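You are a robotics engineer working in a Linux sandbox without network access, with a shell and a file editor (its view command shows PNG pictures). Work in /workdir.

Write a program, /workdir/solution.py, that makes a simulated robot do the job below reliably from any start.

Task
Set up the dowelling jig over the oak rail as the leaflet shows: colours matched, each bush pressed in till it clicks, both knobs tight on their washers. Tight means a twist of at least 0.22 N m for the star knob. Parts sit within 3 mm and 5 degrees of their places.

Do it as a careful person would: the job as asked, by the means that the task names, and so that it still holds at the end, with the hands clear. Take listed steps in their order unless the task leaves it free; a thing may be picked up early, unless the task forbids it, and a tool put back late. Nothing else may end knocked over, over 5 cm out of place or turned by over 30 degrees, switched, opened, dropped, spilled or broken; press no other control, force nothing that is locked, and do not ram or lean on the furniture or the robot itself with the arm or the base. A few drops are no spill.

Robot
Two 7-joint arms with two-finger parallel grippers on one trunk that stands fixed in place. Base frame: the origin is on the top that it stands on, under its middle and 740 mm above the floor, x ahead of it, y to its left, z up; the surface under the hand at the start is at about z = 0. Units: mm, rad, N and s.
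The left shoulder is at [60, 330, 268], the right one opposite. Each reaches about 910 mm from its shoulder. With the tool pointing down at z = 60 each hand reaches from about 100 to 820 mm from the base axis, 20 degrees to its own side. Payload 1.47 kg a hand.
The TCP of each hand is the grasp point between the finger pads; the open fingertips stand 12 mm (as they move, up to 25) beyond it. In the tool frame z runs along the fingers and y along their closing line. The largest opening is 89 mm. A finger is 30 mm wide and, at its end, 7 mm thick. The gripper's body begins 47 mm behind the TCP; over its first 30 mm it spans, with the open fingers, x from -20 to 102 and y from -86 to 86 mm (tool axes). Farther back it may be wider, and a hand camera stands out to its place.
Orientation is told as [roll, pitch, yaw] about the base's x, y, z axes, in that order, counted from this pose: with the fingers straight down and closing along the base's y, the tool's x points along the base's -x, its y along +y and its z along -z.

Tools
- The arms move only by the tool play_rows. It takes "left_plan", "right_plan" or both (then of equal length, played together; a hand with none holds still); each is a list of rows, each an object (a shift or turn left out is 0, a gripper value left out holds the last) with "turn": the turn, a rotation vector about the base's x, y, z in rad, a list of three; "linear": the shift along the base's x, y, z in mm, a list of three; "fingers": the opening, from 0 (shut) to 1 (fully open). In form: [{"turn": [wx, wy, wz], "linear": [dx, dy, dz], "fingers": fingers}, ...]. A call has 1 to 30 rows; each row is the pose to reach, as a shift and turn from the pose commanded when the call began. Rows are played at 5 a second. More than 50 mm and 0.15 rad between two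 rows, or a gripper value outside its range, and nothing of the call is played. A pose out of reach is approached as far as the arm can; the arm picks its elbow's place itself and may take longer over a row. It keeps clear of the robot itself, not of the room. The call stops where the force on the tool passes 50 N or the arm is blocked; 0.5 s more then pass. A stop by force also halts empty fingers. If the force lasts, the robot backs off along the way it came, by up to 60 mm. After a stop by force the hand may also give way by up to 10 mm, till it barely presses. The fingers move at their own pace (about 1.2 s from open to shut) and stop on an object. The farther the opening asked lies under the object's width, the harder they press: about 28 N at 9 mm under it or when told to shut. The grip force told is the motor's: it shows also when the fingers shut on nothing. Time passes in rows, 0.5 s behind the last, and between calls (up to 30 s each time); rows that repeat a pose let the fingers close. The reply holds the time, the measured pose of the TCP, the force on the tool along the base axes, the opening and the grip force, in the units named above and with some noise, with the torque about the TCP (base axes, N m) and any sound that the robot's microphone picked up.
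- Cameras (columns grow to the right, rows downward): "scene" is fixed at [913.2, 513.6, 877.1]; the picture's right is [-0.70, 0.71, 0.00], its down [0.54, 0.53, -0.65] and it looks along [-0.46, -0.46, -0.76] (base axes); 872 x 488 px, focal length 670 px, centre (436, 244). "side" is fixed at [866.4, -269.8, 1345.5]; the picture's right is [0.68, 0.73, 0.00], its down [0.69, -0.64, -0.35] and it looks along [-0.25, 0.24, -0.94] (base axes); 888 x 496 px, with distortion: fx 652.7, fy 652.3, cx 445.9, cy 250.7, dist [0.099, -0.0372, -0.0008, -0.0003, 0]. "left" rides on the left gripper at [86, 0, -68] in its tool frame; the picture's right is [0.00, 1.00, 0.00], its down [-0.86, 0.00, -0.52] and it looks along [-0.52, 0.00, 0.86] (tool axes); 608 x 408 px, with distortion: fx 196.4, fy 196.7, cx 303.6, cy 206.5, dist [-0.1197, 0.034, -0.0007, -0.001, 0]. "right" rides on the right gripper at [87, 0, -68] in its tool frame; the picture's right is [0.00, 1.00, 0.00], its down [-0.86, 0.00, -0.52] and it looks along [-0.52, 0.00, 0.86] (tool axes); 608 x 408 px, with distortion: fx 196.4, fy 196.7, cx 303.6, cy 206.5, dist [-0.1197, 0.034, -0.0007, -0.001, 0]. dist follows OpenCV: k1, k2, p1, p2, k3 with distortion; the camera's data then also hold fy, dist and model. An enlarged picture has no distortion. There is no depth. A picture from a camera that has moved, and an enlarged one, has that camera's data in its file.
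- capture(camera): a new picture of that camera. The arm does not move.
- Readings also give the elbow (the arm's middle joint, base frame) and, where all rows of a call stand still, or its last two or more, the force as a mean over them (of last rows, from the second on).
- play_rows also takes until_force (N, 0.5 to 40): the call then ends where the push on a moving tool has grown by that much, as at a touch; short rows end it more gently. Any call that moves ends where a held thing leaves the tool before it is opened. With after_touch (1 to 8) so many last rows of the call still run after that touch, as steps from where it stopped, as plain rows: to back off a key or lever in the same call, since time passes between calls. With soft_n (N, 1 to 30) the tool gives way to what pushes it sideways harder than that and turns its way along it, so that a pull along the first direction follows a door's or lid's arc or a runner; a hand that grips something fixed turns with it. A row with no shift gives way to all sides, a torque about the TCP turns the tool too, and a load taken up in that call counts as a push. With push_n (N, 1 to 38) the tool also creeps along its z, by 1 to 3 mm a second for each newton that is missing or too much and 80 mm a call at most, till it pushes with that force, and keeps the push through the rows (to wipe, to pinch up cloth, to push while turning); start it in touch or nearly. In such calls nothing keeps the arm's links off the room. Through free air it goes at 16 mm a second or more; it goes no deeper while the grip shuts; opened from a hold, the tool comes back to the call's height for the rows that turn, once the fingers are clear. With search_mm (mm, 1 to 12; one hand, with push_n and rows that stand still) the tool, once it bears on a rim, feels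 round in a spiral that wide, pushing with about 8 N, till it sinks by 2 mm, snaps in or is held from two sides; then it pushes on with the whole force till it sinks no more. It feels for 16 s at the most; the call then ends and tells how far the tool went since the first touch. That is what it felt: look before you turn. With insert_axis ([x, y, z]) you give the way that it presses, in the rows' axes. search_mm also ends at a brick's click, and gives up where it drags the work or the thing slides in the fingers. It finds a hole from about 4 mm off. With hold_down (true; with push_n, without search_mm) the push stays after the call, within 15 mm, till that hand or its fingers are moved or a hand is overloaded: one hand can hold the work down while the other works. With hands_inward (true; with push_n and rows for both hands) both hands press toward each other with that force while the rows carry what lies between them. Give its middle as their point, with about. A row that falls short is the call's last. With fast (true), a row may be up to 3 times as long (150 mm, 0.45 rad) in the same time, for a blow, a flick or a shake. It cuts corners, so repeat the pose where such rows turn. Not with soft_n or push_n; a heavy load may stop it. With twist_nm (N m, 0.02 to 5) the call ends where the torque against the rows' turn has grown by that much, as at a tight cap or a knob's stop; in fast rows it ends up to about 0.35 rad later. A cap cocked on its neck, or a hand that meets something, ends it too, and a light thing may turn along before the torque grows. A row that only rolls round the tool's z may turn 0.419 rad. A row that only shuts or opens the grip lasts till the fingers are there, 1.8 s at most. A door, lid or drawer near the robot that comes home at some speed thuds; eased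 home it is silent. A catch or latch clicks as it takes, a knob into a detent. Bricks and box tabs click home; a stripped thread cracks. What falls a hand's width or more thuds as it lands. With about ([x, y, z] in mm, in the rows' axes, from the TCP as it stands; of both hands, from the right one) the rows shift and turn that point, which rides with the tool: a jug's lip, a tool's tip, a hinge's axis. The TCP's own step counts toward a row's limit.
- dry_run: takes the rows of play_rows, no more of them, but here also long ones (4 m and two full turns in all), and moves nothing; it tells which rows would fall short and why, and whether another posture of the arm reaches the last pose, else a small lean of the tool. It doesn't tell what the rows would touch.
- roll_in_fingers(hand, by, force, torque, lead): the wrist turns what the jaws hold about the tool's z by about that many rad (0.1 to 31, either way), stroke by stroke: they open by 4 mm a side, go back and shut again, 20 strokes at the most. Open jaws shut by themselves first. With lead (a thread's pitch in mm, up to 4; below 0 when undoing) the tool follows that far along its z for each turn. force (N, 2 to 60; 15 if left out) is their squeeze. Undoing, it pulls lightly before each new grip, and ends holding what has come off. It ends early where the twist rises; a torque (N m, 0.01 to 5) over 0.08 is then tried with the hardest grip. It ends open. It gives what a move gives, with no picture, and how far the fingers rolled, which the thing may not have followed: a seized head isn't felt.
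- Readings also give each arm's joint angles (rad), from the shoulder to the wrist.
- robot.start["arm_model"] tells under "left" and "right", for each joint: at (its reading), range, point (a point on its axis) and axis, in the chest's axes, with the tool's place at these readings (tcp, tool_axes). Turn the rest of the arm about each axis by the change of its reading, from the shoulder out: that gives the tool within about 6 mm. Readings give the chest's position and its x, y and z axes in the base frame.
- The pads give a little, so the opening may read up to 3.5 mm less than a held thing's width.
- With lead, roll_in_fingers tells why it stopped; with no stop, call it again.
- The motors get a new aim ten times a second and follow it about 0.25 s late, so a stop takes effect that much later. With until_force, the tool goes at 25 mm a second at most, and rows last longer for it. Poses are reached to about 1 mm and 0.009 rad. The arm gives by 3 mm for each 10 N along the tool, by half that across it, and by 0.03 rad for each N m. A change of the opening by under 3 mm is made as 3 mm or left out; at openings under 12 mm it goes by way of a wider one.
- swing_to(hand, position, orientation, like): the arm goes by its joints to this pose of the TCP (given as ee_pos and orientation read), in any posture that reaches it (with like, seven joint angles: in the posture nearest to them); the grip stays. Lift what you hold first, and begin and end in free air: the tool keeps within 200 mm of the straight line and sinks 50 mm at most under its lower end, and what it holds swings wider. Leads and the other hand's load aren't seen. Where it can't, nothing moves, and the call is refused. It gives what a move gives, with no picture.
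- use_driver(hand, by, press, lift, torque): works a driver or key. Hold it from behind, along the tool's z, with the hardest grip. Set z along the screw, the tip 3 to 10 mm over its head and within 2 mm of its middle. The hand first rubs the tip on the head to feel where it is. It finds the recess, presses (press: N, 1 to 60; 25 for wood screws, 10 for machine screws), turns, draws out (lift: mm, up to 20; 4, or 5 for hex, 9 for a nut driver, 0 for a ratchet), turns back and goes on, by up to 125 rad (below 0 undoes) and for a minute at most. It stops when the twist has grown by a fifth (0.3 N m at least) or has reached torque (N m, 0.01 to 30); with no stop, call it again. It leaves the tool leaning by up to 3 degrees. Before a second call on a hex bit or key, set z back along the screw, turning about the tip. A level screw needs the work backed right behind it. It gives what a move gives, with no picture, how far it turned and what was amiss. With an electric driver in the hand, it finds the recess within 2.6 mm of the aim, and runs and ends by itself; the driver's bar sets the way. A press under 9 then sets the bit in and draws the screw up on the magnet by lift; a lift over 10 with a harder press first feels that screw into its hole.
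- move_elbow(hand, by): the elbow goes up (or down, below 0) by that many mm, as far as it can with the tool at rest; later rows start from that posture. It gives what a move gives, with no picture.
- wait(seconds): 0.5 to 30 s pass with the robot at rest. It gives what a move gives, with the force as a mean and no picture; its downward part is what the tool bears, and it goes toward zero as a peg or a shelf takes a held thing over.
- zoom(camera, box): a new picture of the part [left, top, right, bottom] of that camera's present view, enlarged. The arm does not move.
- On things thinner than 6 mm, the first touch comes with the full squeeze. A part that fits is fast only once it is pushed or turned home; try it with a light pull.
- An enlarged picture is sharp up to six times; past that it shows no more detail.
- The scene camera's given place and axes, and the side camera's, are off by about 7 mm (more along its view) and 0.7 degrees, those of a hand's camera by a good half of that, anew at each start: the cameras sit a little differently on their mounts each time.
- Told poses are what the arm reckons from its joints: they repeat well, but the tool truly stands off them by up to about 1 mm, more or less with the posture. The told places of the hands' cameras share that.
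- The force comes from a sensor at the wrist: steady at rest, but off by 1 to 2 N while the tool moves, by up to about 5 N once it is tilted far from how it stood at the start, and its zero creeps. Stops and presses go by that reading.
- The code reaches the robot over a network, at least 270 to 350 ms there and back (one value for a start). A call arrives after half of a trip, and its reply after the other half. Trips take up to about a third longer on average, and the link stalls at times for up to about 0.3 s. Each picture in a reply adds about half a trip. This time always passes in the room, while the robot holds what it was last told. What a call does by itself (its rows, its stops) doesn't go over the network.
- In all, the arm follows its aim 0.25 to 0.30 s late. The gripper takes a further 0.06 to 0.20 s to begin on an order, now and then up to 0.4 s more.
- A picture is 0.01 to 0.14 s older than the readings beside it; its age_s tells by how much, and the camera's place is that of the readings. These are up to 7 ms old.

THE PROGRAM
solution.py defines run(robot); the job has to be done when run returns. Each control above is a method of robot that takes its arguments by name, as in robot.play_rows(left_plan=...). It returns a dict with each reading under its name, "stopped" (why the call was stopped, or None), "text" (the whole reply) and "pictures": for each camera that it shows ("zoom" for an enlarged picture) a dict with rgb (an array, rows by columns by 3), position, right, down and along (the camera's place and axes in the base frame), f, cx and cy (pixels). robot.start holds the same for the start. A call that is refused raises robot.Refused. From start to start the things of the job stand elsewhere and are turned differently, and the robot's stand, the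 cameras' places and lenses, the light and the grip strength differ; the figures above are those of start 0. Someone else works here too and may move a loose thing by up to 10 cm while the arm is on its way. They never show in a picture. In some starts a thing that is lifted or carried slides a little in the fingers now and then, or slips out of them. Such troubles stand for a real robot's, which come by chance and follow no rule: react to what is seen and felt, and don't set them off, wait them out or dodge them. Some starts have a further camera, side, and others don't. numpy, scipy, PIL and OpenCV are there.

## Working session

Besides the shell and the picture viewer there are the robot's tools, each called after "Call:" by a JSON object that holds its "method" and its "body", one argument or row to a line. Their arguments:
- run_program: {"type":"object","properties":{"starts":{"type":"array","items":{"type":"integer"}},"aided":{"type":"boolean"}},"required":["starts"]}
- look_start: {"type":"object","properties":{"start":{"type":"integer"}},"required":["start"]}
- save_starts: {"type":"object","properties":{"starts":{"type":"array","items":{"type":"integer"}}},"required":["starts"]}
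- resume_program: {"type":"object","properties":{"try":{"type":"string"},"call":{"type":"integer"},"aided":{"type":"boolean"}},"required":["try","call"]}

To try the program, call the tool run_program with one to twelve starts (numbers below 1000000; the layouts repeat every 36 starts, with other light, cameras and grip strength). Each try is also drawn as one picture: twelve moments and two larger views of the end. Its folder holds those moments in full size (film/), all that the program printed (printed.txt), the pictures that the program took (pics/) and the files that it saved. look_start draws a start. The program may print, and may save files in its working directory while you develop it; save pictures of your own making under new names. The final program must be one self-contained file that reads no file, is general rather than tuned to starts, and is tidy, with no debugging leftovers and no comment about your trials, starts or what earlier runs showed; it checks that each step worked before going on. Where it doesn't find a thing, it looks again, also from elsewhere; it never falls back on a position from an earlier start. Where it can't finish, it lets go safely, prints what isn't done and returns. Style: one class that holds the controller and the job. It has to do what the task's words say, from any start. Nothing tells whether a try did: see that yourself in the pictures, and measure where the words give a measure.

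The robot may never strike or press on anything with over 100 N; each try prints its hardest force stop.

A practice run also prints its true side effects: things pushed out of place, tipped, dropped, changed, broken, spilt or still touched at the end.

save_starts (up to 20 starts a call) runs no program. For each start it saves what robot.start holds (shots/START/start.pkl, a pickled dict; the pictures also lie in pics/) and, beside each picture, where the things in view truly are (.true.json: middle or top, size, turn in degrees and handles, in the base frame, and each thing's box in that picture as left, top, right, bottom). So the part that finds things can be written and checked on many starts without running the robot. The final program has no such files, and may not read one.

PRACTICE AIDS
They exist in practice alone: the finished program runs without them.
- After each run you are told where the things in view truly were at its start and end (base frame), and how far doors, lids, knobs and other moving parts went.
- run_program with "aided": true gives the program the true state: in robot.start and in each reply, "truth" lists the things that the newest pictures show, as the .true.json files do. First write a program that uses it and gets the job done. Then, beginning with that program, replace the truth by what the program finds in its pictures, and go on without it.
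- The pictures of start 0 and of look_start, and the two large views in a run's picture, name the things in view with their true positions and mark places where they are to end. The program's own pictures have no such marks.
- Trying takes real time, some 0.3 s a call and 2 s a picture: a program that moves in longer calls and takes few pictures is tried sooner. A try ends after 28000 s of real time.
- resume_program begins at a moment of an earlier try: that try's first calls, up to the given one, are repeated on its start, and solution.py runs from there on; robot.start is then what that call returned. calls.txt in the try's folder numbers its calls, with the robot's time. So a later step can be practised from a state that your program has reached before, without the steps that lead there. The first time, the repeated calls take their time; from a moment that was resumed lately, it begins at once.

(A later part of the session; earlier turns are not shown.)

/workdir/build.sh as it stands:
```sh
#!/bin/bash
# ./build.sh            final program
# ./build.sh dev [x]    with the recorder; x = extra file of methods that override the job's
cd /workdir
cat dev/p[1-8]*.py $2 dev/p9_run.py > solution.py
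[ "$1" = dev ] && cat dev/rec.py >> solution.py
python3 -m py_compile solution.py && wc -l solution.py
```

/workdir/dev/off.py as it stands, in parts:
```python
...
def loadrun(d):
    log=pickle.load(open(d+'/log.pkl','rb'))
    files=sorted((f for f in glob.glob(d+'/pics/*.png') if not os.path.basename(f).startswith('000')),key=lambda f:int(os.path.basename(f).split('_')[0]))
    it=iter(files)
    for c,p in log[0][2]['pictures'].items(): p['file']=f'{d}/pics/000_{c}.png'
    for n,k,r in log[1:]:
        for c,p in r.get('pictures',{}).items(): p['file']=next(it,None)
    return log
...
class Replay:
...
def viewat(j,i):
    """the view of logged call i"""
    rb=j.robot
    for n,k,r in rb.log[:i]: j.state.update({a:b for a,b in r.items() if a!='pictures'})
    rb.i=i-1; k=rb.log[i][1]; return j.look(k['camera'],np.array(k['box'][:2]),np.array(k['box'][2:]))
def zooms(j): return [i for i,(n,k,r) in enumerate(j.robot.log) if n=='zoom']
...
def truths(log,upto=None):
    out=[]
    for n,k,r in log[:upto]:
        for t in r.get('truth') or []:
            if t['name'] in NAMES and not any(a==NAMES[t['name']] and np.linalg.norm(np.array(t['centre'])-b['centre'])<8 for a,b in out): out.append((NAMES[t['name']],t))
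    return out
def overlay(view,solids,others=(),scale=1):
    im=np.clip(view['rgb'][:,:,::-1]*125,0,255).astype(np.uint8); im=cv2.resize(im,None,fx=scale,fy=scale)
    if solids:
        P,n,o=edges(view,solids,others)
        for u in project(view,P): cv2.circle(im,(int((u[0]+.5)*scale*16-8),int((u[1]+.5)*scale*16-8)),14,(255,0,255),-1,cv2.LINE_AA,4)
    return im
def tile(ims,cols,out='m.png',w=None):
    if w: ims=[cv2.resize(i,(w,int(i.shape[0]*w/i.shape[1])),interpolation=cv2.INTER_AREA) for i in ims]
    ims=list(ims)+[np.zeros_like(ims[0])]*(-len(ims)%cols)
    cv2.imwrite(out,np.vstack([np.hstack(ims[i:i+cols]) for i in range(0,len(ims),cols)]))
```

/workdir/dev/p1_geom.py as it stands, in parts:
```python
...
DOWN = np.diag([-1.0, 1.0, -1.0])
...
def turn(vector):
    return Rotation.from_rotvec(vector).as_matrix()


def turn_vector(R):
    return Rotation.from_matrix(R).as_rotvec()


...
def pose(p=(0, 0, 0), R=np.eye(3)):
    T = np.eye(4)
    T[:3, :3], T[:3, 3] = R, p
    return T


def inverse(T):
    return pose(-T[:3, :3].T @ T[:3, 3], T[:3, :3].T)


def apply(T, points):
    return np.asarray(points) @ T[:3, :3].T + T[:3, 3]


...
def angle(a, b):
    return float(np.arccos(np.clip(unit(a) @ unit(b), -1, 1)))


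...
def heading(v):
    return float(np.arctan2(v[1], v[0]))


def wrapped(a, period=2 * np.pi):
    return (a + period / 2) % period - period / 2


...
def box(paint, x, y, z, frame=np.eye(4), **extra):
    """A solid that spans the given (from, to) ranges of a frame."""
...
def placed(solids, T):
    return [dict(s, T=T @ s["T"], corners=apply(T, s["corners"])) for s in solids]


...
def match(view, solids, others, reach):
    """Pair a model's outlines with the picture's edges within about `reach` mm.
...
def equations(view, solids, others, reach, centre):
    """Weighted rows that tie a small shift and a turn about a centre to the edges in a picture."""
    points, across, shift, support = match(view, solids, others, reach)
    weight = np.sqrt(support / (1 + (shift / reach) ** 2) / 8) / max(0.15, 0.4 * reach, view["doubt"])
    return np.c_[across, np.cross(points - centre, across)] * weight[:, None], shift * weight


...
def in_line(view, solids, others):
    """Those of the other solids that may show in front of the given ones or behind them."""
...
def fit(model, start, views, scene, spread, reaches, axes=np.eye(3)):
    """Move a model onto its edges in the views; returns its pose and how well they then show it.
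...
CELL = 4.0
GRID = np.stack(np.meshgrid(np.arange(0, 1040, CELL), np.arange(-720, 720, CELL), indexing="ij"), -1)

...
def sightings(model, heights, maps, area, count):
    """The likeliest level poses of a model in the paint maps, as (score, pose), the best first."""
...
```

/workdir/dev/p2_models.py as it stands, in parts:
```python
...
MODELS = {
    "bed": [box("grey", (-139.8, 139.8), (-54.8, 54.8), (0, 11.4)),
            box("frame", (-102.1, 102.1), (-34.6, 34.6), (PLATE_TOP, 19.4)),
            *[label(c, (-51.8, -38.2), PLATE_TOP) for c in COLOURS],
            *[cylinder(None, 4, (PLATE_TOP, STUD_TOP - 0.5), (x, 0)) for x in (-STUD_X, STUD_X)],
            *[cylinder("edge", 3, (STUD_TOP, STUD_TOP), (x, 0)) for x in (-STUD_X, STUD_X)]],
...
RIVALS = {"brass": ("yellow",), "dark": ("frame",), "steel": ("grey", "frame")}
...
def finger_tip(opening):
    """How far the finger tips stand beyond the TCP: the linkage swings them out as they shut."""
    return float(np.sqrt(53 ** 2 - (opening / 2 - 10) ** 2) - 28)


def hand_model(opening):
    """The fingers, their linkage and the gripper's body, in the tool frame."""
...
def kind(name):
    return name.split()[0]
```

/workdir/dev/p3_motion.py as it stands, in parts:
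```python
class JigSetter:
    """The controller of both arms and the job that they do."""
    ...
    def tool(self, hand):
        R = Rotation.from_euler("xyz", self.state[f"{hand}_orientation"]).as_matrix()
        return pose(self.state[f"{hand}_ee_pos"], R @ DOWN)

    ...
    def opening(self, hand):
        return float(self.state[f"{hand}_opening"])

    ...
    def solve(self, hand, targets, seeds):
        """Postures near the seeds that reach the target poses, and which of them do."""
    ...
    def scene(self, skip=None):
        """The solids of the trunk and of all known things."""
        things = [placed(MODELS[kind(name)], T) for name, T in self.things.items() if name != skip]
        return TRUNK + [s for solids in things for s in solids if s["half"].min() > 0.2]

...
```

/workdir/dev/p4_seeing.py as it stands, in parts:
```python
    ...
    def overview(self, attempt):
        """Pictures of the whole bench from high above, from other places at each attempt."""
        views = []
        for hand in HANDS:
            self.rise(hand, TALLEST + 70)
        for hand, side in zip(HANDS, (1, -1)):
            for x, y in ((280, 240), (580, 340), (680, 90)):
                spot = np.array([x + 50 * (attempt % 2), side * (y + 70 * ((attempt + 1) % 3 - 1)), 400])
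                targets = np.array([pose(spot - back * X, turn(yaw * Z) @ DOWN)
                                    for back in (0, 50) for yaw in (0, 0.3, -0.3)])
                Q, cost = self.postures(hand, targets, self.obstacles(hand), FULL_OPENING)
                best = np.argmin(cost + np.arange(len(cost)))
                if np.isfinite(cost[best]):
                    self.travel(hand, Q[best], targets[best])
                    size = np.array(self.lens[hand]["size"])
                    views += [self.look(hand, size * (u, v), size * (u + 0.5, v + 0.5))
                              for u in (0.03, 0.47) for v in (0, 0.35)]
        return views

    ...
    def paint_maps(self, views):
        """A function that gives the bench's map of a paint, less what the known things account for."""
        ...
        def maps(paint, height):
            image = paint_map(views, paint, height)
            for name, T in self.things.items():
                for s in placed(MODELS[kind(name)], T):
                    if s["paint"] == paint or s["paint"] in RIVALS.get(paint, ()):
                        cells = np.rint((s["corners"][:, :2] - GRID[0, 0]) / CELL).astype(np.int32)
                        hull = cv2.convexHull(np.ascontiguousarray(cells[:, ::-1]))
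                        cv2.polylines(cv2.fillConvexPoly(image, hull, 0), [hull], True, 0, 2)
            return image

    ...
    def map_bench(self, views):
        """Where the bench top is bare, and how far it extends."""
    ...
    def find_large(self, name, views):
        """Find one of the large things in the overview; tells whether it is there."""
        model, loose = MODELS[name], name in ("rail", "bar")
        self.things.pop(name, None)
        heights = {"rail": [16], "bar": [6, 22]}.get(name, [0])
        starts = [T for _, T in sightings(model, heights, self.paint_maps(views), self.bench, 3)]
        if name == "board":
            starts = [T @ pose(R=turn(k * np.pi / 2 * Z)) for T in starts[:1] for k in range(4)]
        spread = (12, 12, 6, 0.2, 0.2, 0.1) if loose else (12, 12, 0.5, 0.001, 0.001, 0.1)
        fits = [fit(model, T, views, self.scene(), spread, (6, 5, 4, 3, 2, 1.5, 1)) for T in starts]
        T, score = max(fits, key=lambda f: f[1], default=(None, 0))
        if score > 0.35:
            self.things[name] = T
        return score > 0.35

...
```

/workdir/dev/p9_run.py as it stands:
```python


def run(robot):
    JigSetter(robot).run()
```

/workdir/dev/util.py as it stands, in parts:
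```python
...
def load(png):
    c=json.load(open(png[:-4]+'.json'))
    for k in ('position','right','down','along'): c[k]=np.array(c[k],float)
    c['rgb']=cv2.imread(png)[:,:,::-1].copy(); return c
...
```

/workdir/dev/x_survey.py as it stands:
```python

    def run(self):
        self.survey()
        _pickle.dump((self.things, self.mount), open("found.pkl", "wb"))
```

```bash
cd /workdir; cat > /tmp/b.py <<'E'
exec(open('/workdir/dev/off.py').read())
ims=[]
for st in '0 6 19 23'.split():
    j=JigSetter(Replay('runs/007_start'+st)); V=[viewat(j,i) for i in zooms(j)]; tr=truths(j.robot.log)
    j.map_bench(V)
    for name in ('leaflet','bed','board','rail'): j.find_large(name,V)
    maps=j.paint_maps(V)
    for name,h in (('bar',[6,22]),('tray',[0])):
        print(st,name,[(round(s,2),T[:2,3].tolist(),round(fit(MODELS[name],T,V,j.scene(),(12,12,1,.01,.01,.1),(6,5,4,3,2,1))[1],2)) for s,T in sightings(MODELS[name],h,maps,j.bench,3)],[t['centre'] for n,t in tr if n==name])
    im=(np.dstack([maps('steel',12),maps('green',0)*.5+.2*j.bench,maps('paper',0)])*255).astype(np.uint8); ims.append(cv2.resize(im,None,fx=2,fy=2))
tile(ims,2)
E
python3 /tmp/b.py
```

```text
0 bar [(0.71, [772.0, -76.0], 0.53), (0.33, [512.0, -352.0], 0.58), (0.33, [488.0, -204.0], 0.3)] [[764.0, -73.0, 20.0]]
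0 tray [(0.49, [804.0, 16.0], 0.55), (0.32, [824.0, -56.0], 0.33), (0.29, [500.0, -256.0], 0.46)] []
6 bar [(0.6, [220.0, 88.0], 0.62), (0.31, [156.0, -24.0], 0.33), (0.31, [636.0, -492.0], 0.15)] [[212.0, 90.0, 19.0]]
6 tray [(0.46, [192.0, 12.0], 0.36), (0.37, [600.0, -40.0], 0.54), (0.36, [208.0, 32.0], 0.33)] [[190.0, 8.0, 9.0]]
19 bar [(0.61, [136.0, 136.0], 0.53), (0.38, [368.0, 80.0], 0.43), (0.37, [116.0, 112.0], 0.33)] [[143.0, 139.0, 23.0]]
19 tray [(0.42, [116.0, 116.0], 0.44), (0.35, [444.0, 152.0], 0.72), (0.34, [416.0, 116.0], 0.55)] [[118.0, 115.0, 9.0]]
23 bar [(0.52, [192.0, 68.0], 0.59), (0.38, [500.0, -52.0], 0.59), (0.37, [384.0, 64.0], 0.38)] [[199.0, 74.0, 23.0]]
23 tray [(0.53, [172.0, 48.0], 0.47), (0.35, [464.0, 128.0], 0.87), (0.34, [216.0, 16.0], 0.29)] [[176.0, 48.0, 9.0]]
```

View /workdir/m.png

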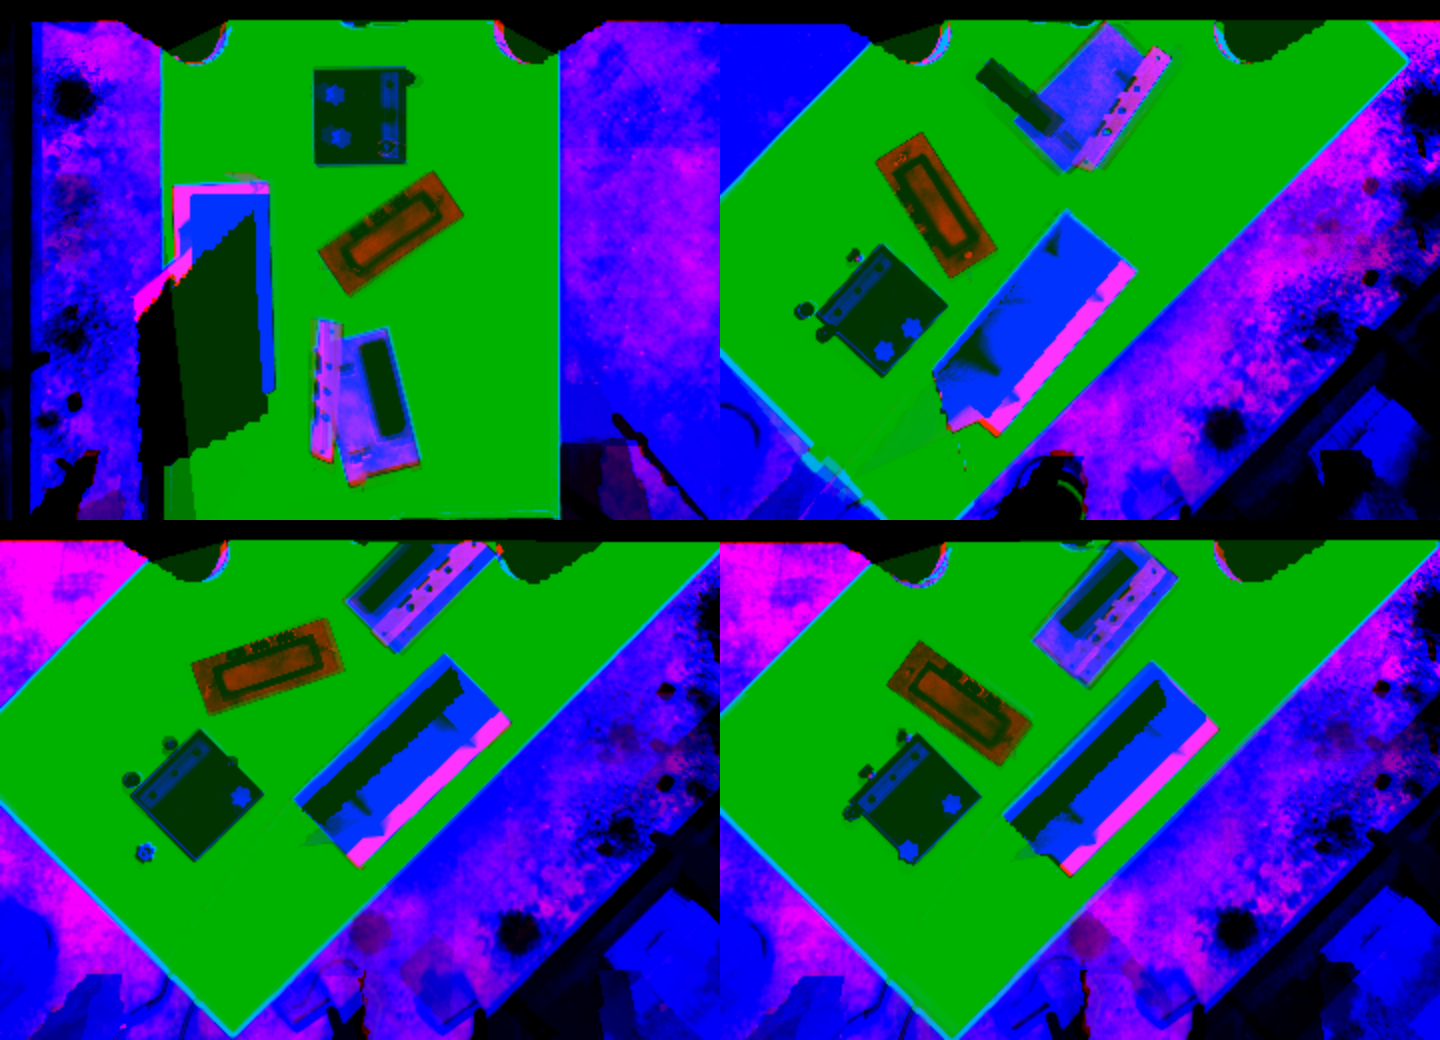

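```bash
cd /workdir; python3 - <<'E'
p='/workdir/dev/p4_seeing.py'; s=open(p).read()
s=s.replace('''if s["paint"] == paint or s["paint"] in RIVALS.get(paint, ()):''','''if name == "leaflet" or s["paint"] in (paint, *RIVALS.get(paint, ())):''')
s=s.replace('''        starts = [T for _, T in sightings(model, heights, self.paint_maps(views), self.bench, 3)]
        if name == "board":
            starts = [T @ pose(R=turn(k * np.pi / 2 * Z)) for T in starts[:1] for k in range(4)]
''','''        seen = sightings(model, heights, self.paint_maps(views), self.bench, 3)
        starts = [T for score, T in seen if score > max(0.3, 0.8 * seen[0][0])]
        if name == "board":
            starts = [T @ pose(R=turn(k * np.pi / 2 * Z)) for T in starts[:1] for k in range(4)]
''')
s=s.replace("if score > 0.35:\n            self.things[name] = T\n        return score > 0.35","if score > 0.25:\n            self.things[name] = T\n        return name in self.things")
s=s.replace("turn(yaw * Z) @ DOWN)\n                                    for back","turn(yaw * Z) @ turn(0.15 * Y) @ DOWN)\n                                    for back")
s=s.replace("((280, 240), (580, 340), (680, 90))","((280, 220), (560, 360), (680, 90))")
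open(p,'w').write(s)
p='/workdir/dev/p1_geom.py'; s=open(p).read()
s=s.replace("np.arange(0, 1040, CELL)","np.arange(-40, 1040, CELL)")
open(p,'w').write(s)
E
./build.sh dev dev/x_survey.py
```

```text
1125 solution.py
```

Call:
{"method": "run_program", "body": {
  "starts": [0,4,7,8,23],
  "aided": true
}}

```text
start 0: the program ran to its end; ended at 105 s after 66 calls; force stops 0; side effects: none; picture: runs/008_start0/film.png
truly, at the start (base frame, mm): grey jig bed middle [464.0, 61.0, 33.0], turned -56.0 degrees; oak rail middle [770.0, 45.0, 21.0], turned -166.0 degrees; guide bar middle [764.0, -73.0, 20.0], turned -3.0 degrees; thick washer middle [275.0, 3.0, 20.0], turned -180.0 degrees; thick washer middle [185.0, 3.0, 20.0], turned -180.0 degrees; red drill bush middle [230.0, 60.0, 23.0], turned -180.0 degrees; yellow drill bush middle [158.0, 97.0, 12.0], turned 77.0 degrees; blue drill bush middle [290.0, 60.0, 23.0], turned -180.0 degrees; star knob middle [267.0, -47.0, 24.0], turned -3.0 degrees; star knob middle [185.0, -58.0, 24.0], turned -180.0 degrees; dowelling jig leaflet middle [573.0, -273.0, 133.0], turned -178.0 degrees; bush board middle [230.0, 0.0, 11.0], turned -180.0 degrees
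truly, at the end (base frame, mm): grey jig bed middle [464.0, 61.0, 33.0], turned -56.0 degrees; oak rail middle [770.0, 45.0, 21.0], turned -166.0 degrees; guide bar middle [764.0, -73.0, 20.0], turned -3.0 degrees; thick washer middle [275.0, 3.0, 20.0], turned -180.0 degrees; thick washer middle [185.0, 3.0, 20.0], turned -180.0 degrees; red drill bush middle [230.0, 60.0, 23.0], turned -180.0 degrees; yellow drill bush middle [158.0, 97.0, 12.0], turned 77.0 degrees; blue drill bush middle [290.0, 60.0, 23.0], turned -180.0 degrees; star knob middle [267.0, -47.0, 24.0], turned -3.0 degrees; star knob middle [185.0, -58.0, 24.0], turned -180.0 degrees; bush board middle [230.0, 0.0, 11.0], turned -180.0 degrees

start 4: the program crashed; ended at 116 s after 71 calls; force stops 0; side effects: none; picture: runs/008_start4/film.png
truly, at the start (base frame, mm): grey jig bed middle [261.0, -99.0, 33.0], turned -179.0 degrees; oak rail middle [247.0, 316.0, 21.0], turned -98.0 degrees; guide bar middle [369.0, 299.0, 12.0], turned -98.0 degrees; thick washer middle [297.0, -225.0, 20.0], turned -90.0 degrees; thick washer middle [297.0, -315.0, 20.0], turned -90.0 degrees; red drill bush middle [297.0, -363.0, 21.0], turned -14.0 degrees; yellow drill bush middle [195.0, -326.0, 12.0], turned -169.0 degrees; blue drill bush middle [283.0, -274.0, 21.0], turned 73.0 degrees; star knob middle [358.0, -391.0, 18.0], turned -46.0 degrees; star knob middle [379.0, -293.0, 24.0], turned -155.0 degrees; dowelling jig leaflet middle [556.0, -66.0, 133.0], turned -82.0 degrees; bush board middle [300.0, -270.0, 11.0], turned -90.0 degrees
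truly, at the end (base frame, mm): grey jig bed middle [261.0, -99.0, 33.0], turned -179.0 degrees; oak rail middle [247.0, 316.0, 21.0], turned -98.0 degrees; guide bar middle [369.0, 299.0, 12.0], turned -98.0 degrees; thick washer middle [297.0, -225.0, 20.0], turned -90.0 degrees; thick washer middle [297.0, -315.0, 20.0], turned -90.0 degrees; red drill bush middle [297.0, -363.0, 21.0], turned -14.0 degrees; yellow drill bush middle [195.0, -326.0, 12.0], turned -169.0 degrees; blue drill bush middle [283.0, -274.0, 21.0], turned 73.0 degrees; star knob middle [358.0, -391.0, 18.0], turned -46.0 degrees; star knob middle [379.0, -293.0, 24.0], turned -155.0 degrees
Traceback (most recent call last):
  File "solution.py", line 1123, in run
    _inner_run(rec)
    ~~~~~~~~~~^^^^^
  File "solution.py", line 1095, in run
    JigSetter(robot).run()
    ~~~~~~~~~~~~~~~~~~~~^^
  File "solution.py", line 1090, in run
    self.survey()
    ~~~~~~~~~~~^^
  File "solution.py", line 1087, in survey
    self.find_small([name for name in PARTS[2:] if name not in self.done], views)
    ~~~~~~~~~~~~~~~^^^^^^^^^^^^^^^^^^^^^^^^^^^^^^^^^^^^^^^^^^^^^^^^^^^^^^^^^^^^^^
  File "solution.py", line 1059, in find_small
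    for hand in self.vantages(np.mean([p for _, p in group], 0), 270, 2)]
                ~~~~~~~~~~~~~^^^^^^^^^^^^^^^^^^^^^^^^^^^^^^^^^^^^^^^^^^^
  File "solution.py", line 966, in vantages
    self.travel(hand, Q[0], target)
    ~~~~~~~~~~~^^^^^^^^^^^^^^^^^^^^
  File "solution.py", line 852, in travel
    self.swing(hand, posture, target)
    ~~~~~~~~~~^^^^^^^^^^^^^^^^^^^^^^^
  File "solution.py", line 828, in swing
    self.swing(hand, line[6])
    ~~~~~~~~~~^^^^^^^^^^^^^^^
  File "solution.py", line 835, in swing
    raise RuntimeError(f"the {hand} arm can't swing there ({refusal})") from None
RuntimeError: the left arm can't swing there (it found no way there; nothing moved)

start 7: the program ran to its end; ended at 119 s after 76 calls; force stops 0; side effects: none; picture: runs/008_start7/film.png
truly, at the start (base frame, mm): grey jig bed middle [559.0, 31.0, 33.0], turned 95.0 degrees; oak rail middle [850.0, -90.0, 17.0], turned -168.0 degrees; guide bar middle [810.0, -32.0, 23.0], turned -171.0 degrees; thick washer middle [272.0, 1.0, 20.0], turned 174.0 degrees; thick washer middle [182.0, 10.0, 20.0], turned 174.0 degrees; red drill bush middle [235.0, 102.0, 14.0], turned 158.0 degrees; yellow drill bush middle [140.0, 5.0, 21.0], turned 6.0 degrees; blue drill bush middle [292.0, 56.0, 23.0], turned 174.0 degrees; star knob middle [225.0, -3.0, 24.0], turned -96.0 degrees; star knob middle [178.0, -79.0, 24.0], turned -52.0 degrees; dowelling jig leaflet middle [559.0, -272.0, 133.0], turned -176.0 degrees; bush board middle [227.0, 2.0, 11.0], turned 174.0 degrees
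truly, at the end (base frame, mm): grey jig bed middle [559.0, 31.0, 33.0], turned 95.0 degrees; oak rail middle [850.0, -90.0, 17.0], turned -168.0 degrees; guide bar middle [810.0, -32.0, 23.0], turned -171.0 degrees; thick washer middle [272.0, 1.0, 20.0], turned 174.0 degrees; thick washer middle [182.0, 10.0, 20.0], turned 174.0 degrees; red drill bush middle [235.0, 102.0, 14.0], turned 158.0 degrees; yellow drill bush middle [140.0, 5.0, 21.0], turned 6.0 degrees; blue drill bush middle [292.0, 56.0, 23.0], turned 174.0 degrees; star knob middle [225.0, -3.0, 24.0], turned -96.0 degrees; star knob middle [178.0, -79.0, 24.0], turned -52.0 degrees; bush board middle [227.0, 2.0, 11.0], turned 174.0 degrees

start 8: the program ran to its end; ended at 125 s after 72 calls; force stops 0; side effects: none; picture: runs/008_start8/film.png
truly, at the start (base frame, mm): grey jig bed middle [402.0, -241.0, 33.0], turned 51.0 degrees; oak rail middle [181.0, -11.0, 21.0], turned -52.0 degrees; guide bar middle [221.0, 60.0, 23.0], turned -52.0 degrees; thick washer middle [581.0, -373.0, 20.0], turned -45.0 degrees; thick washer middle [645.0, -437.0, 20.0], turned -45.0 degrees; red drill bush middle [537.0, -474.0, 12.0], turned 175.0 degrees; yellow drill bush middle [588.0, -530.0, 12.0], turned 140.0 degrees; blue drill bush middle [687.0, -485.0, 11.0], turned -24.0 degrees; star knob middle [559.0, -332.0, 24.0], turned -134.0 degrees; star knob middle [777.0, -441.0, 15.0], turned 44.0 degrees; dowelling jig leaflet middle [666.0, -95.0, 133.0], turned -50.0 degrees; guide bar board middle [194.0, 38.0, 9.0], turned -52.0 degrees; bush board middle [615.0, -403.0, 11.0], turned -45.0 degrees
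truly, at the end (base frame, mm): grey jig bed middle [402.0, -241.0, 33.0], turned 51.0 degrees; oak rail middle [181.0, -11.0, 21.0], turned -52.0 degrees; guide bar middle [221.0, 60.0, 23.0], turned -52.0 degrees; thick washer middle [581.0, -373.0, 20.0], turned -45.0 degrees; thick washer middle [645.0, -437.0, 20.0], turned -45.0 degrees; red drill bush middle [537.0, -474.0, 12.0], turned 175.0 degrees; yellow drill bush middle [588.0, -530.0, 12.0], turned 140.0 degrees; blue drill bush middle [687.0, -485.0, 11.0], turned -24.0 degrees; star knob middle [559.0, -332.0, 24.0], turned -134.0 degrees; star knob middle [777.0, -441.0, 15.0], turned 44.0 degrees; guide bar board middle [194.0, 38.0, 9.0], turned -52.0 degrees; orange work shirt middle [-217.0, 108.0, 11.0], its own corners (two of the hem, then the upper outer ends) [[-138.0, 252.0, 9.0], [-73.0, 187.0, 10.0], [-108.0, 76.0, 10.0], [-249.0, 218.0, 10.0]], the middle of its top edge [-88.0, 238.0, 2.0], 29% lying open

start 23: the program crashed; ended at 142 s after 75 calls; force stops 0; side effects: none; picture: runs/008_start23/film.png
truly, at the start (base frame, mm): grey jig bed middle [355.0, -245.0, 33.0], turned -127.0 degrees; oak rail middle [146.0, 37.0, 21.0], turned -46.0 degrees; guide bar middle [199.0, 74.0, 23.0], turned -41.0 degrees; thick washer middle [511.0, -303.0, 20.0], turned -45.0 degrees; thick washer middle [574.0, -366.0, 20.0], turned -45.0 degrees; red drill bush middle [570.0, -452.0, 12.0], turned -46.0 degrees; yellow drill bush middle [494.0, -425.0, 12.0], turned -7.0 degrees; blue drill bush middle [420.0, -354.0, 11.0], turned 23.0 degrees; star knob middle [554.0, -259.0, 24.0], turned -45.0 degrees; star knob middle [641.0, -341.0, 24.0], turned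 -54.0 degrees; dowelling jig leaflet middle [500.0, 59.0, 133.0], turned -45.0 degrees; bush board middle [545.0, -332.0, 11.0], turned -45.0 degrees; guide bar board middle [176.0, 48.0, 9.0], turned -41.0 degrees
truly, at the end (base frame, mm): grey jig bed middle [355.0, -245.0, 33.0], turned -127.0 degrees; oak rail middle [146.0, 37.0, 21.0], turned -46.0 degrees; guide bar middle [199.0, 74.0, 23.0], turned -41.0 degrees; thick washer middle [511.0, -303.0, 20.0], turned -45.0 degrees; thick washer middle [574.0, -366.0, 20.0], turned -45.0 degrees; red drill bush middle [570.0, -452.0, 12.0], turned -46.0 degrees; yellow drill bush middle [494.0, -425.0, 12.0], turned -7.0 degrees; blue drill bush middle [420.0, -354.0, 11.0], turned 23.0 degrees; star knob middle [554.0, -259.0, 24.0], turned -45.0 degrees; star knob middle [641.0, -341.0, 24.0], turned -54.0 degrees
Traceback (most recent call last):
  File "solution.py", line 1123, in run
    _inner_run(rec)
    ~~~~~~~~~~^^^^^
  File "solution.py", line 1095, in run
    JigSetter(robot).run()
    ~~~~~~~~~~~~~~~~~~~~^^
  File "solution.py", line 1090, in run
    self.survey()
    ~~~~~~~~~~~^^
  File "solution.py", line 1087, in survey
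    self.find_small([name for name in PARTS[2:] if name not in self.done], views)
    ~~~~~~~~~~~~~~~^^^^^^^^^^^^^^^^^^^^^^^^^^^^^^^^^^^^^^^^^^^^^^^^^^^^^^^^^^^^^^
  File "solution.py", line 1059, in find_small
    for hand in self.vantages(np.mean([p for _, p in group], 0), 270, 2)]
                ~~~~~~~~~~~~~^^^^^^^^^^^^^^^^^^^^^^^^^^^^^^^^^^^^^^^^^^^
  File "solution.py", line 966, in vantages
    self.travel(hand, Q[0], target)
    ~~~~~~~~~~~^^^^^^^^^^^^^^^^^^^^
  File "solution.py", line 851, in travel
    self.swing(hand, via)
    ~~~~~~~~~~^^^^^^^^^^^
  File "solution.py", line 829, in swing
    return self.swing(hand, posture, target)
           ~~~~~~~~~~^^^^^^^^^^^^^^^^^^^^^^^
  File "solution.py", line 835, in swing
    raise RuntimeError(f"the {hand} arm can't swing there ({refusal})") from None
RuntimeError: the right arm can't swing there (it found no way there; nothing moved)
```

```bash
cd /workdir; cat >> dev/off.py <<'E'
CENTRE={'bed':33,'board':11,'tray':8.5,'leaflet':133,'knob':-8.1,'red':-5.5,'yellow':-5.5,'blue':-5.5}
def err(name,T,tr):
    c=apply(T,CENTRE.get(kind(name),0)*Z)
    t=min((t for n,t in tr if n==kind(name)),key=lambda t:np.linalg.norm(np.array(t['centre'])-c),default=None)
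    if t is None: return name+' ?'
    e=c-t['centre']; s='%s %.1f,%.1f,%.1f'%(name,*e)
    if not MODELS[kind(name)][0]['round']: s+=' y%.1f'%wrapped(np.degrees(heading(T[:3,0]))-t['yaw'],180 if name in('rail',) else 360)
    dt=np.degrees(angle(T[:3,2],Z))-(t.get('tilt') or 0)
    if kind(name) in('washer','rail'): dt=wrapped(dt,180)
    return s+(' t%.0f'%dt if abs(dt)>2.5 else '')
E
cat > /tmp/b.py <<'E'
exec(open('/workdir/dev/off.py').read())
for st in (0,7,8):
    d=f'runs/008_start{st}'; log=loadrun(d); tr=truths(log); things,mount=pickle.load(open(d+'/found.pkl','rb'))
    print(st,' | '.join(err(n,T,tr) for n,T in things.items()))
    print({h:(m[:3,3],turn_vector(m[:3,:3])*1000) for h,m in mount.items()})
for st in (4,23):
    log=loadrun(f'runs/008_start{st}')
    sw=[(k,r) for n,k,r in log if n=='swing_to']
    for k,r in sw[-9:]:
        print(st,k['hand'],np.array(k['position']).round(),np.array(k['like']),np.array(r.get(k['hand']+'_joint angles',[0]))-k['like'] if 'refused' not in r else 'REF',r.get('time_s'))
E
python3 /tmp/b.py
```

```text
0 bed 0.5,-0.6,-0.7 y0.2 | leaflet 19.8,0.3,0.0 y-0.7 | board -0.1,-0.9,-0.1 y0.2 | rail -0.6,-0.4,0.7 y0.3 t4 | bar -0.8,0.1,1.6 y-0.1 | tray 3.2,-4.1,-0.7 y0.5 | red 0.0,-1.0,-1.2 t3 | blue -0.1,-0.9,-1.2 t4 | yellow 0.1,-0.3,-1.4 | washer 1 0.1,-0.7,-0.4 | knob 1 0.1,-0.7,-1.5 | knob 2 -0.0,-0.4,-1.2 | washer 2 0.2,-0.7,-0.5
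{'left': (array([ 0.13,  4.34, -0.46]), array([-0.4 , -2.37,  4.28])), 'right': (array([-0.03,  0.62, -2.33]), array([6.45, 1.15, 0.57]))}
7 bed 0.4,0.8,-1.0 y-0.3 | leaflet 1.1,1.1,1.2 y-0.2 | board -1.6,1.4,-0.0 y0.3 | rail -1.6,2.6,-0.8 y-0.6 | bar -1.5,2.0,-1.4 y0.4 t3 | tray 1.9,-1.2,-0.2 y-0.2 | blue -0.0,-0.3,-0.9 t5 | washer 1 534.0,-16.5,-1.3 t-88 | knob 1 0.4,0.6,-1.9 | knob 2 -0.0,0.7,-1.2 | yellow -0.2,0.3,-0.5 | red -0.3,0.7,-0.6 | washer 2 -0.7,0.1,0.1
{'left': (array([-4.03,  1.2 ,  1.89]), array([-0.56,  2.65, -3.83])), 'right': (array([ 2.57,  2.57, -4.45]), array([ 2.35,  0.57, -1.81]))}
8 bed 0.4,-0.8,-2.2 y0.1 | leaflet -1.4,1.6,2.1 y1.0 | board -0.6,1.8,0.4 y0.2 | rail -2.4,0.7,0.8 y0.6 | bar -2.4,-0.6,0.2 y0.6 | tray -3.3,-0.0,-0.6 y0.6 | washer 1 0.2,1.3,-1.6 t3 | washer 2 0.7,1.5,-2.0 t3 | knob 1 0.6,1.9,-2.4 | red 0.8,1.3,-2.2 | knob 2 0.3,2.1,-2.9 | blue -0.1,1.0,-1.5 | yellow 0.7,1.2,-1.6
{'left': (array([ 0.96, -0.9 ,  3.32]), array([14.08, -0.41,  9.31])), 'right': (array([-1.62,  3.05, -5.  ]), array([-1.56, -5.27, -3.17]))}
4 left [ 298. -303.  196.] [ 1.19  0.6   0.    1.35  0.09  1.   -0.42] [-0.01 -0.    0.02  0.01 -0.01 -0.    0.01] 83.8
4 left [ 326. -276.  191.] [1.13 0.66 0.   1.23 0.09 1.19 2.15] [ 0.   -0.   -0.    0.    0.   -0.01 -0.  ] 91.1
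4 left [136. -83. 264.] [ 1.35 -0.18 -0.    2.13  0.09  1.21  1.4 ] [-0.07 -0.    0.07  0.    0.01 -0.   -0.01] 101.1
4 left [ 73. -61. 191.] [ 1.5  -0.18  0.    2.33  0.1   1.04  0.92] [-0.05  0.    0.05  0.    0.01 -0.   -0.01] 102.7
4 left [ 385. -125.  525.] [ 1.75 -0.01 -0.57  1.46 -0.65  1.28 -0.04] [-0.18  0.    0.18 -0.    0.01  0.   -0.01] 108.7
4 left [ 168. -100.  832.] [ 1.73 -0.28 -0.25  1.13 -0.21  1.06  0.12] [-0.09  0.01  0.06 -0.    0.05  0.   -0.03] 110.3
4 left [  56.  242. 1078.] [ 1.9  -0.55 -0.11  0.8   0.22  0.84  0.28] [-0.03  0.01 -0.01 -0.01  0.05  0.01 -0.01] 111.8
4 left [-326.  242.  907.] [ 2.48 -0.09 -0.07  0.77  1.04  1.36 -0.94] [-0.08 -0.    0.06 -0.    0.02  0.01 -0.  ] 115.0
4 left [-358.  -51.  543.] [ 2.47  0.15 -0.3   1.14  0.51  1.49 -0.81] REF None
23 right [ 484. -302.  185.] [ 0.1  -0.05 -0.    2.22 -0.09  1.03 -0.89] [-0.06 -0.    0.06  0.    0.   -0.   -0.  ] 107.2
23 right [ 537. -270.  205.] [ 0.1  -0.06  0.    2.23  0.12  0.79 -0.5 ] [-0.06  0.    0.06 -0.    0.01  0.   -0.  ] 110.9
23 right [ 521. -276.  203.] [ 0.04 -0.05  0.06  2.2   0.06  0.9   2.68] [-0.09 -0.01  0.09  0.    0.01 -0.   -0.01] 116.0
23 right [131. 103. 164.] [ 1.03  0.47  0.15  1.69  0.39  1.65 -2.58] [ 0.01  0.   -0.01 -0.01  0.01  0.   -0.  ] 124.6
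23 right [ 378. -138.  547.] [ 0.8   0.13 -0.61  0.94  0.47  2.31 -1.14] [-0.13 -0.01  0.17  0.   -0.03 -0.01  0.02] 132.4
23 right [ -80. -234.  675.] [ 1.08 -0.5   0.3   0.8   0.52  2.54 -1.03] [-0.01 -0.01 -0.01  0.01  0.01 -0.   -0.01] 135.2
23 right [-165. -637.  445.] [ 1.49 -1.12  1.04  0.66  0.58  2.78 -0.93] [-0.    0.01  0.02 -0.01 -0.01  0.    0.02] 137.9
23 right [-219. -462.  742.] [ 1.95 -0.47  0.5   0.75  0.77  2.1   0.46] [-0.02 -0.01 -0.01  0.    0.03  0.01 -0.01] 141.3
23 right [-442. -106.  745.] [ 2.42  0.16 -0.07  0.85  0.97  1.41  1.84] REF None
```

```bash
cd /workdir; cat > /tmp/b.py <<'E'
exec(open('/workdir/dev/off.py').read())
ims=[]
for st in (0,7,8,4,23):
    d=f'runs/008_start{st}'; j=JigSetter(Replay(d)); log=j.robot.log; tr=truths(log)
    b=[t for n,t in tr if n=='bed'][0]; bed0=pose(np.array(b['centre'])*(1,1,0),turn(np.radians(b['yaw'])*Z))
    Zs=zooms(j)
    for c in (0,1):
        idx=Zs[24+6*c:30+6*c]; shots=[]
        for n,i in enumerate(idx):
            v=viewat(j,i); hand=v['hand']; shots.append((v,placed(hand_model(j.opening(hand)),j.tool(hand)) if n%2==0 else None))
        bed=bed0; j.mount[hand]=np.eye(4)
        prior, gone = np.diag(1 / np.square([12, 12, .02, 0.0001, 0.0001, 0.05] + [4] * 3 + [0.008] * 3)), np.zeros(12)
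        for reach in (7, 6, 5, 4, 3, 2.2, 1.5, 1, 0.7, 0.5, 0.4, 0.4):
            normal, pull = prior.copy(), -prior @ gone; rms=[]
            for view, fingers in shots:
                view.update(T=view["told"] @ j.mount[hand], doubt=0.25 if fingers else 0.5)
                R, eye, solids = view["T"][:3, :3], view["T"][:3, 3], fingers or placed(MODELS["bed"], bed)
                others = [] if fingers else in_line(view, solids, view["own"] + view["robot"])
                J, misfit = equations(view, solids, others, reach * (0.7 if fingers else 1), eye)
                w=np.linalg.norm(J[:,:3],axis=1); rms.append(np.sqrt((misfit**2).sum()/(w**2).sum()))
                of_bed = np.c_[J[:, :3], J[:, 3:] + np.cross(eye - bed[:3, 3], J[:, :3])] * (fingers is None)
                J = np.c_[of_bed, -J[:, :3] @ R, -J[:, 3:] @ R]
                normal, pull = normal + J.T @ J, pull + J.T @ misfit
            step = np.linalg.solve(normal, pull)
            bed, gone = pose(bed[:3, 3] + step[:3], turn(step[3:6]) @ bed[:3, :3]), gone + step
            j.mount[hand] = j.mount[hand] @ pose(step[6:9], turn(step[9:]))
        v,f=shots[0]; o=j.opening(hand); M=hand_model(o); r=[]
        for half in (M[:4],M[4:8]):
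            T,sc=fit(half,v['tool'],[dict(v,own=[],robot=[])],[],(2,2,2,1e-4,1e-4,1e-4),(1.5,1,.6,.4,.3,.3),v['tool'][:3,:3]); r.append((inverse(v['tool'])@T)[:3,3])
        print(st,hand,o,'bed',bed[:3,3]-bed0[:3,3],'mount',gone[6:9],gone[9:]*1000,'rms',np.array(rms),*r)
        if c==0 and st in (0,8): ims+=[overlay(v,f),overlay(shots[1][0],placed(MODELS['bed'],bed),shots[1][0]['own'])]
tile(ims,2)
E
python3 /tmp/b.py
```

```text
0 left 40.0 bed [ 0.38 -0.69 -0.  ] mount [ 0.02  4.32 -1.02] [-1.35 -1.71  1.4 ] rms [0.17 0.2  0.16 0.21 0.13 0.2 ] [-0.26  0.2  -0.77] [-0.44  0.27 -0.18]
0 left 40.0 bed [0. 0. 0.] mount [-0.36  4.52 -0.13] [-1.97  0.14  1.93] rms [ nan  nan 0.04  nan  nan  nan] [0. 0. 0.] [0. 0. 0.]
7 left 39.9 bed [ 0.07  1.15 -0.  ] mount [-4.19  1.23  1.2 ] [-1.23  3.54 -1.63] rms [0.16 0.25 0.15 0.25  nan  nan] [ 0.05  0.04 -0.24] [ 0.44  0.22 -0.75]
7 left 39.9 bed [0. 0. 0.] mount [-3.47  0.74  1.9 ] [-0.15 -0.29 -1.72] rms [ nan  nan  nan  nan 0.05  nan] [0. 0. 0.] [0. 0. 0.]
8 right 40.0 bed [ 0.47 -0.81 -0.  ] mount [ 0.18 -0.75  1.37] [10.21  3.01  4.08] rms [0.16 0.28 0.16 0.29 0.66  nan] [-0.7   0.12 -1.47] [-1.14  0.11 -0.57]
8 right 40.0 bed [0. 0. 0.] mount [-1.59  3.38 -1.52] [-1.7  -0.99  0.12] rms [ nan  nan 0.39  nan 0.09  nan] [0. 0. 0.] [0. 0. 0.]
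4 left 40.5 bed [ 0.03 -0.34  0.  ] mount [-2.06  5.45  0.78] [ 9.73 -3.55 -7.  ] rms [0.25 0.19 0.18 0.19  nan  nan] [ 0.33  0.38 -0.02] [ 0.82  0.6  -0.98]
4 left 40.5 bed [0. 0. 0.] mount [-2.    5.    1.95] [-1.68 -0.41 -7.52] rms [0.07  nan  nan  nan  nan  nan] [ 0.02 -0.01  0.14] [ 0.26 -0.11 -0.51]
23 right 40.8 bed [ 1.11 -0.19 -0.  ] mount [-0.    2.24 -2.19] [-6.15 -1.07 -0.62] rms [ nan 0.23  nan 0.22  nan  nan] [-1.04  0.76 -0.63] [-1.02  0.18 -0.76]
23 right 40.8 bed [0. 0. 0.] mount [-0.14  0.04  0.02] [0.15 0.31 0.24] rms [0.04  nan  nan  nan  nan  nan] [-0.06  2.17  0.36] [-2.42  1.05 -1.26]/tmp/b.py:20: RuntimeWarning: invalid value encountered in scalar divide
  w=np.linalg.norm(J[:,:3],axis=1); rms.append(np.sqrt((misfit**2).sum()/(w**2).sum()))
```

View /workdir/m.png

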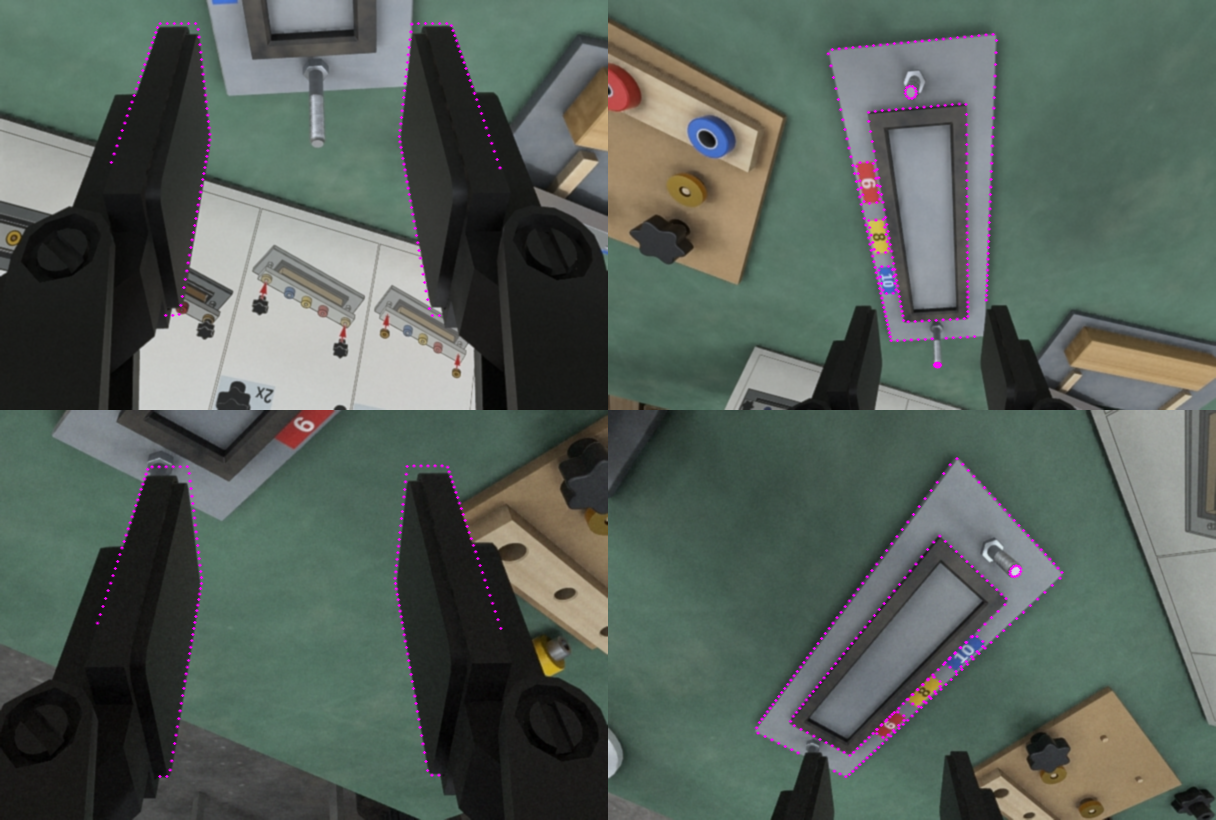

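```bash
cd /workdir; cat > dev/fingerfit.py <<'E'
exec(open('/workdir/dev/off.py').read())
C=[]
for st in (0,7,8,4,23):
    d=f'runs/008_start{st}'; j=JigSetter(Replay(d)); log=j.robot.log; tr=truths(log)
    b=[t for n,t in tr if n=='bed'][0]; bed0=pose(np.array(b['centre'])*(1,1,0),turn(np.radians(b['yaw'])*Z))
    for i0 in [i for i,(n,k,r) in enumerate(log) if n=='play_rows' and 'fingers' in str(k)]:
        shots=[]; o=[]
        for n,i in enumerate([i for i in zooms(j) if i>i0][:6]):
            v=viewat(j,i); shots.append((v,n%2==0)); o.append(j.opening(v['hand']))
        C.append(dict(st=st,shots=shots,bed=bed0,bed0=bed0,mount=np.eye(4),gone=np.zeros(13),o=np.array(o)))
def fm(p,o):
    M=hand_model(o); tip=finger_tip(o)-.6
    for k,s in ((0,-1),(4,1)): M[k]=box('dark',(-14.8-p[0],14.8+p[1]),(s*(o/2-p[2]),s*(o/2+7.25+p[3])),(tip-30,tip+p[4]))
    return M
p=np.zeros(5); N=13*len(C)+5
sig=np.r_[np.tile([12,12,.4,.001,.001,.05]+[2.5]*3+[.005]*3+[.3],len(C)),[1,1,.3,1,1]]
for reach in (7,6,5,4,3,2.2,1.5,1,.7,.5,.4,.4,.3,.3):
    A=np.diag(1/sig**2); g=-A@np.r_[np.concatenate([c['gone'] for c in C]),p]
    for ci,c in enumerate(C):
        c['rms']=[]
        for view,f in c['shots']:
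            view.update(T=view['told']@c['mount'],doubt=.15 if f else .6); R,eye=view['T'][:3,:3],view['T'][:3,3]
            o=c['o'].mean()+c['gone'][12]
            solids=placed(fm(p,o),view['tool']) if f else placed(MODELS['bed'],c['bed'])
            others=[] if f else in_line(view,solids,view['own']+view['robot'])
            P,ac,sh,su=match(view,solids,others,reach); w=np.sqrt(su/(1+(sh/reach)**2)/8)/max(.4*reach,view['doubt'])
            c['rms'].append(np.sqrt((sh**2*w*w).sum()/(w*w).sum()))
            J=np.zeros((len(P),N)); k=13*ci
            J[:,k+6:k+9]=-ac@R; J[:,k+9:k+12]=-np.cross(P-eye,ac)@R
            if f:
                q=apply(inverse(view['tool']),P); a=ac@view['tool'][:3,:3]; s=np.sign(q[:,1]); y=np.abs(q[:,1]); e=1e-3
                J[:,k+12]=a[:,1]*s/2
                J[:,-5]=-a[:,0]*(q[:,0]<-14.8-p[0]+e); J[:,-4]=a[:,0]*(q[:,0]>14.8+p[1]-e)
                J[:,-3]=-a[:,1]*s*(y<o/2-p[2]+e); J[:,-2]=a[:,1]*s*(y>o/2+7.25+p[3]-e); J[:,-1]=a[:,2]*(q[:,2]>finger_tip(o)-.6+p[4]-e)
            else: J[:,k:k+3]=ac; J[:,k+3:k+6]=np.cross(P-c['bed'][:3,3],ac)
            J*=w[:,None]; A+=J.T@J; g+=J.T@(sh*w)
    s=np.linalg.solve(A,g); p+=s[-5:]
    for ci,c in enumerate(C):
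        t=s[13*ci:13*ci+13]; c['gone']+=t; c['bed']=pose(c['bed'][:3,3]+t[:3],turn(t[3:6])@c['bed'][:3,:3]); c['mount']=c['mount']@pose(t[6:9],turn(t[9:12]))
print('shape',p,np.sqrt(np.diag(np.linalg.inv(A)))[-5:])
for c in C: print(c['st'],c['shots'][0][0]['hand'],c['gone'][:3],c['gone'][6:9],c['gone'][9:12]*1e3,'%.2f'%c['gone'][12],c['o'][::2],np.array(c['rms']))
tile([overlay(c['shots'][0][0],placed(fm(p,c['o'].mean()+c['gone'][12]),c['shots'][0][0]['tool']),scale=2)[:,:608] for c in C[:2]],2)
E
python3 dev/fingerfit.py
```

```text
shape [ 0.45 -0.35 -0.26  2.24  0.44] [0.45 0.35 0.1  0.17 0.35]
0 right [ 1.45 -0.41  0.2 ] [ 0.46  0.29 -2.42] [ 5.27 -0.61  1.77] -0.18 [40.9 40.9 40.9] [0.15 0.17  nan 0.25 0.19 0.25]
0 left [ 0.4  -0.62 -0.06] [-0.07  3.77 -1.22] [-3.44 -1.34  2.6 ] -0.02 [40. 40. 40.] [0.14 0.16 0.12 0.19 0.22 0.18]
7 right [-0.39  0.35 -0.13] [ 2.35  2.23 -4.56] [ 0.8   1.17 -0.93] 0.00 [39.6 39.6 39.6] [ nan 0.18  nan 0.16  nan 0.22]
7 left [ 0.23  0.93 -0.1 ] [-3.91  0.73  1.04] [-3.53  1.92 -2.05] 0.05 [39.9 39.9 39.9] [0.23 0.13 0.23 0.23 0.06 0.22]
8 right [ 0.44  0.46 -0.38] [-2.1   3.09 -5.08] [-1.65 -4.13 -2.01] 0.00 [40. 40. 40.] [ nan 0.25  nan 0.17  nan 0.2 ]
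8 left [ 0.22 -0.53 -0.11] [ 0.68 -2.51  1.42] [5.37 1.24 6.91] 0.38 [39.6 39.6 39.6] [0.15 0.13 0.17 0.25 0.09 0.27]
4 right [-0.16  0.59  0.09] [-2.55 -5.67  6.65] [ 9.35 -1.76  4.33] 0.10 [40.1 40.1 40.1] [0.06 0.15 0.12 0.18 0.11 0.24]
4 left [ 0.09 -0.27  0.31] [-1.3   5.05  0.48] [ 7.76 -6.1  -4.47] -0.21 [40.5 40.5 40.5] [0.23 0.17 0.3  0.16 0.14 0.19]
23 right [ 0.04  0.94 -0.34] [-1.43 -3.39 -5.41] [ 7.58 -1.29 -0.2 ] 0.00 [40.8 40.8 40.8] [ nan 0.2   nan 0.22  nan 0.19]
23 left [ 0.87 -0.03 -0.28] [-0.11  0.87 -1.54] [-9.1  -0.71 -1.18] 0.11 [40. 40. 40.] [ nan 0.14 0.26 0.2  0.25 0.19]/workdir/dev/fingerfit.py:27: RuntimeWarning: invalid value encountered in scalar divide
  c['rms'].append(np.sqrt((sh**2*w*w).sum()/(w*w).sum()))
```

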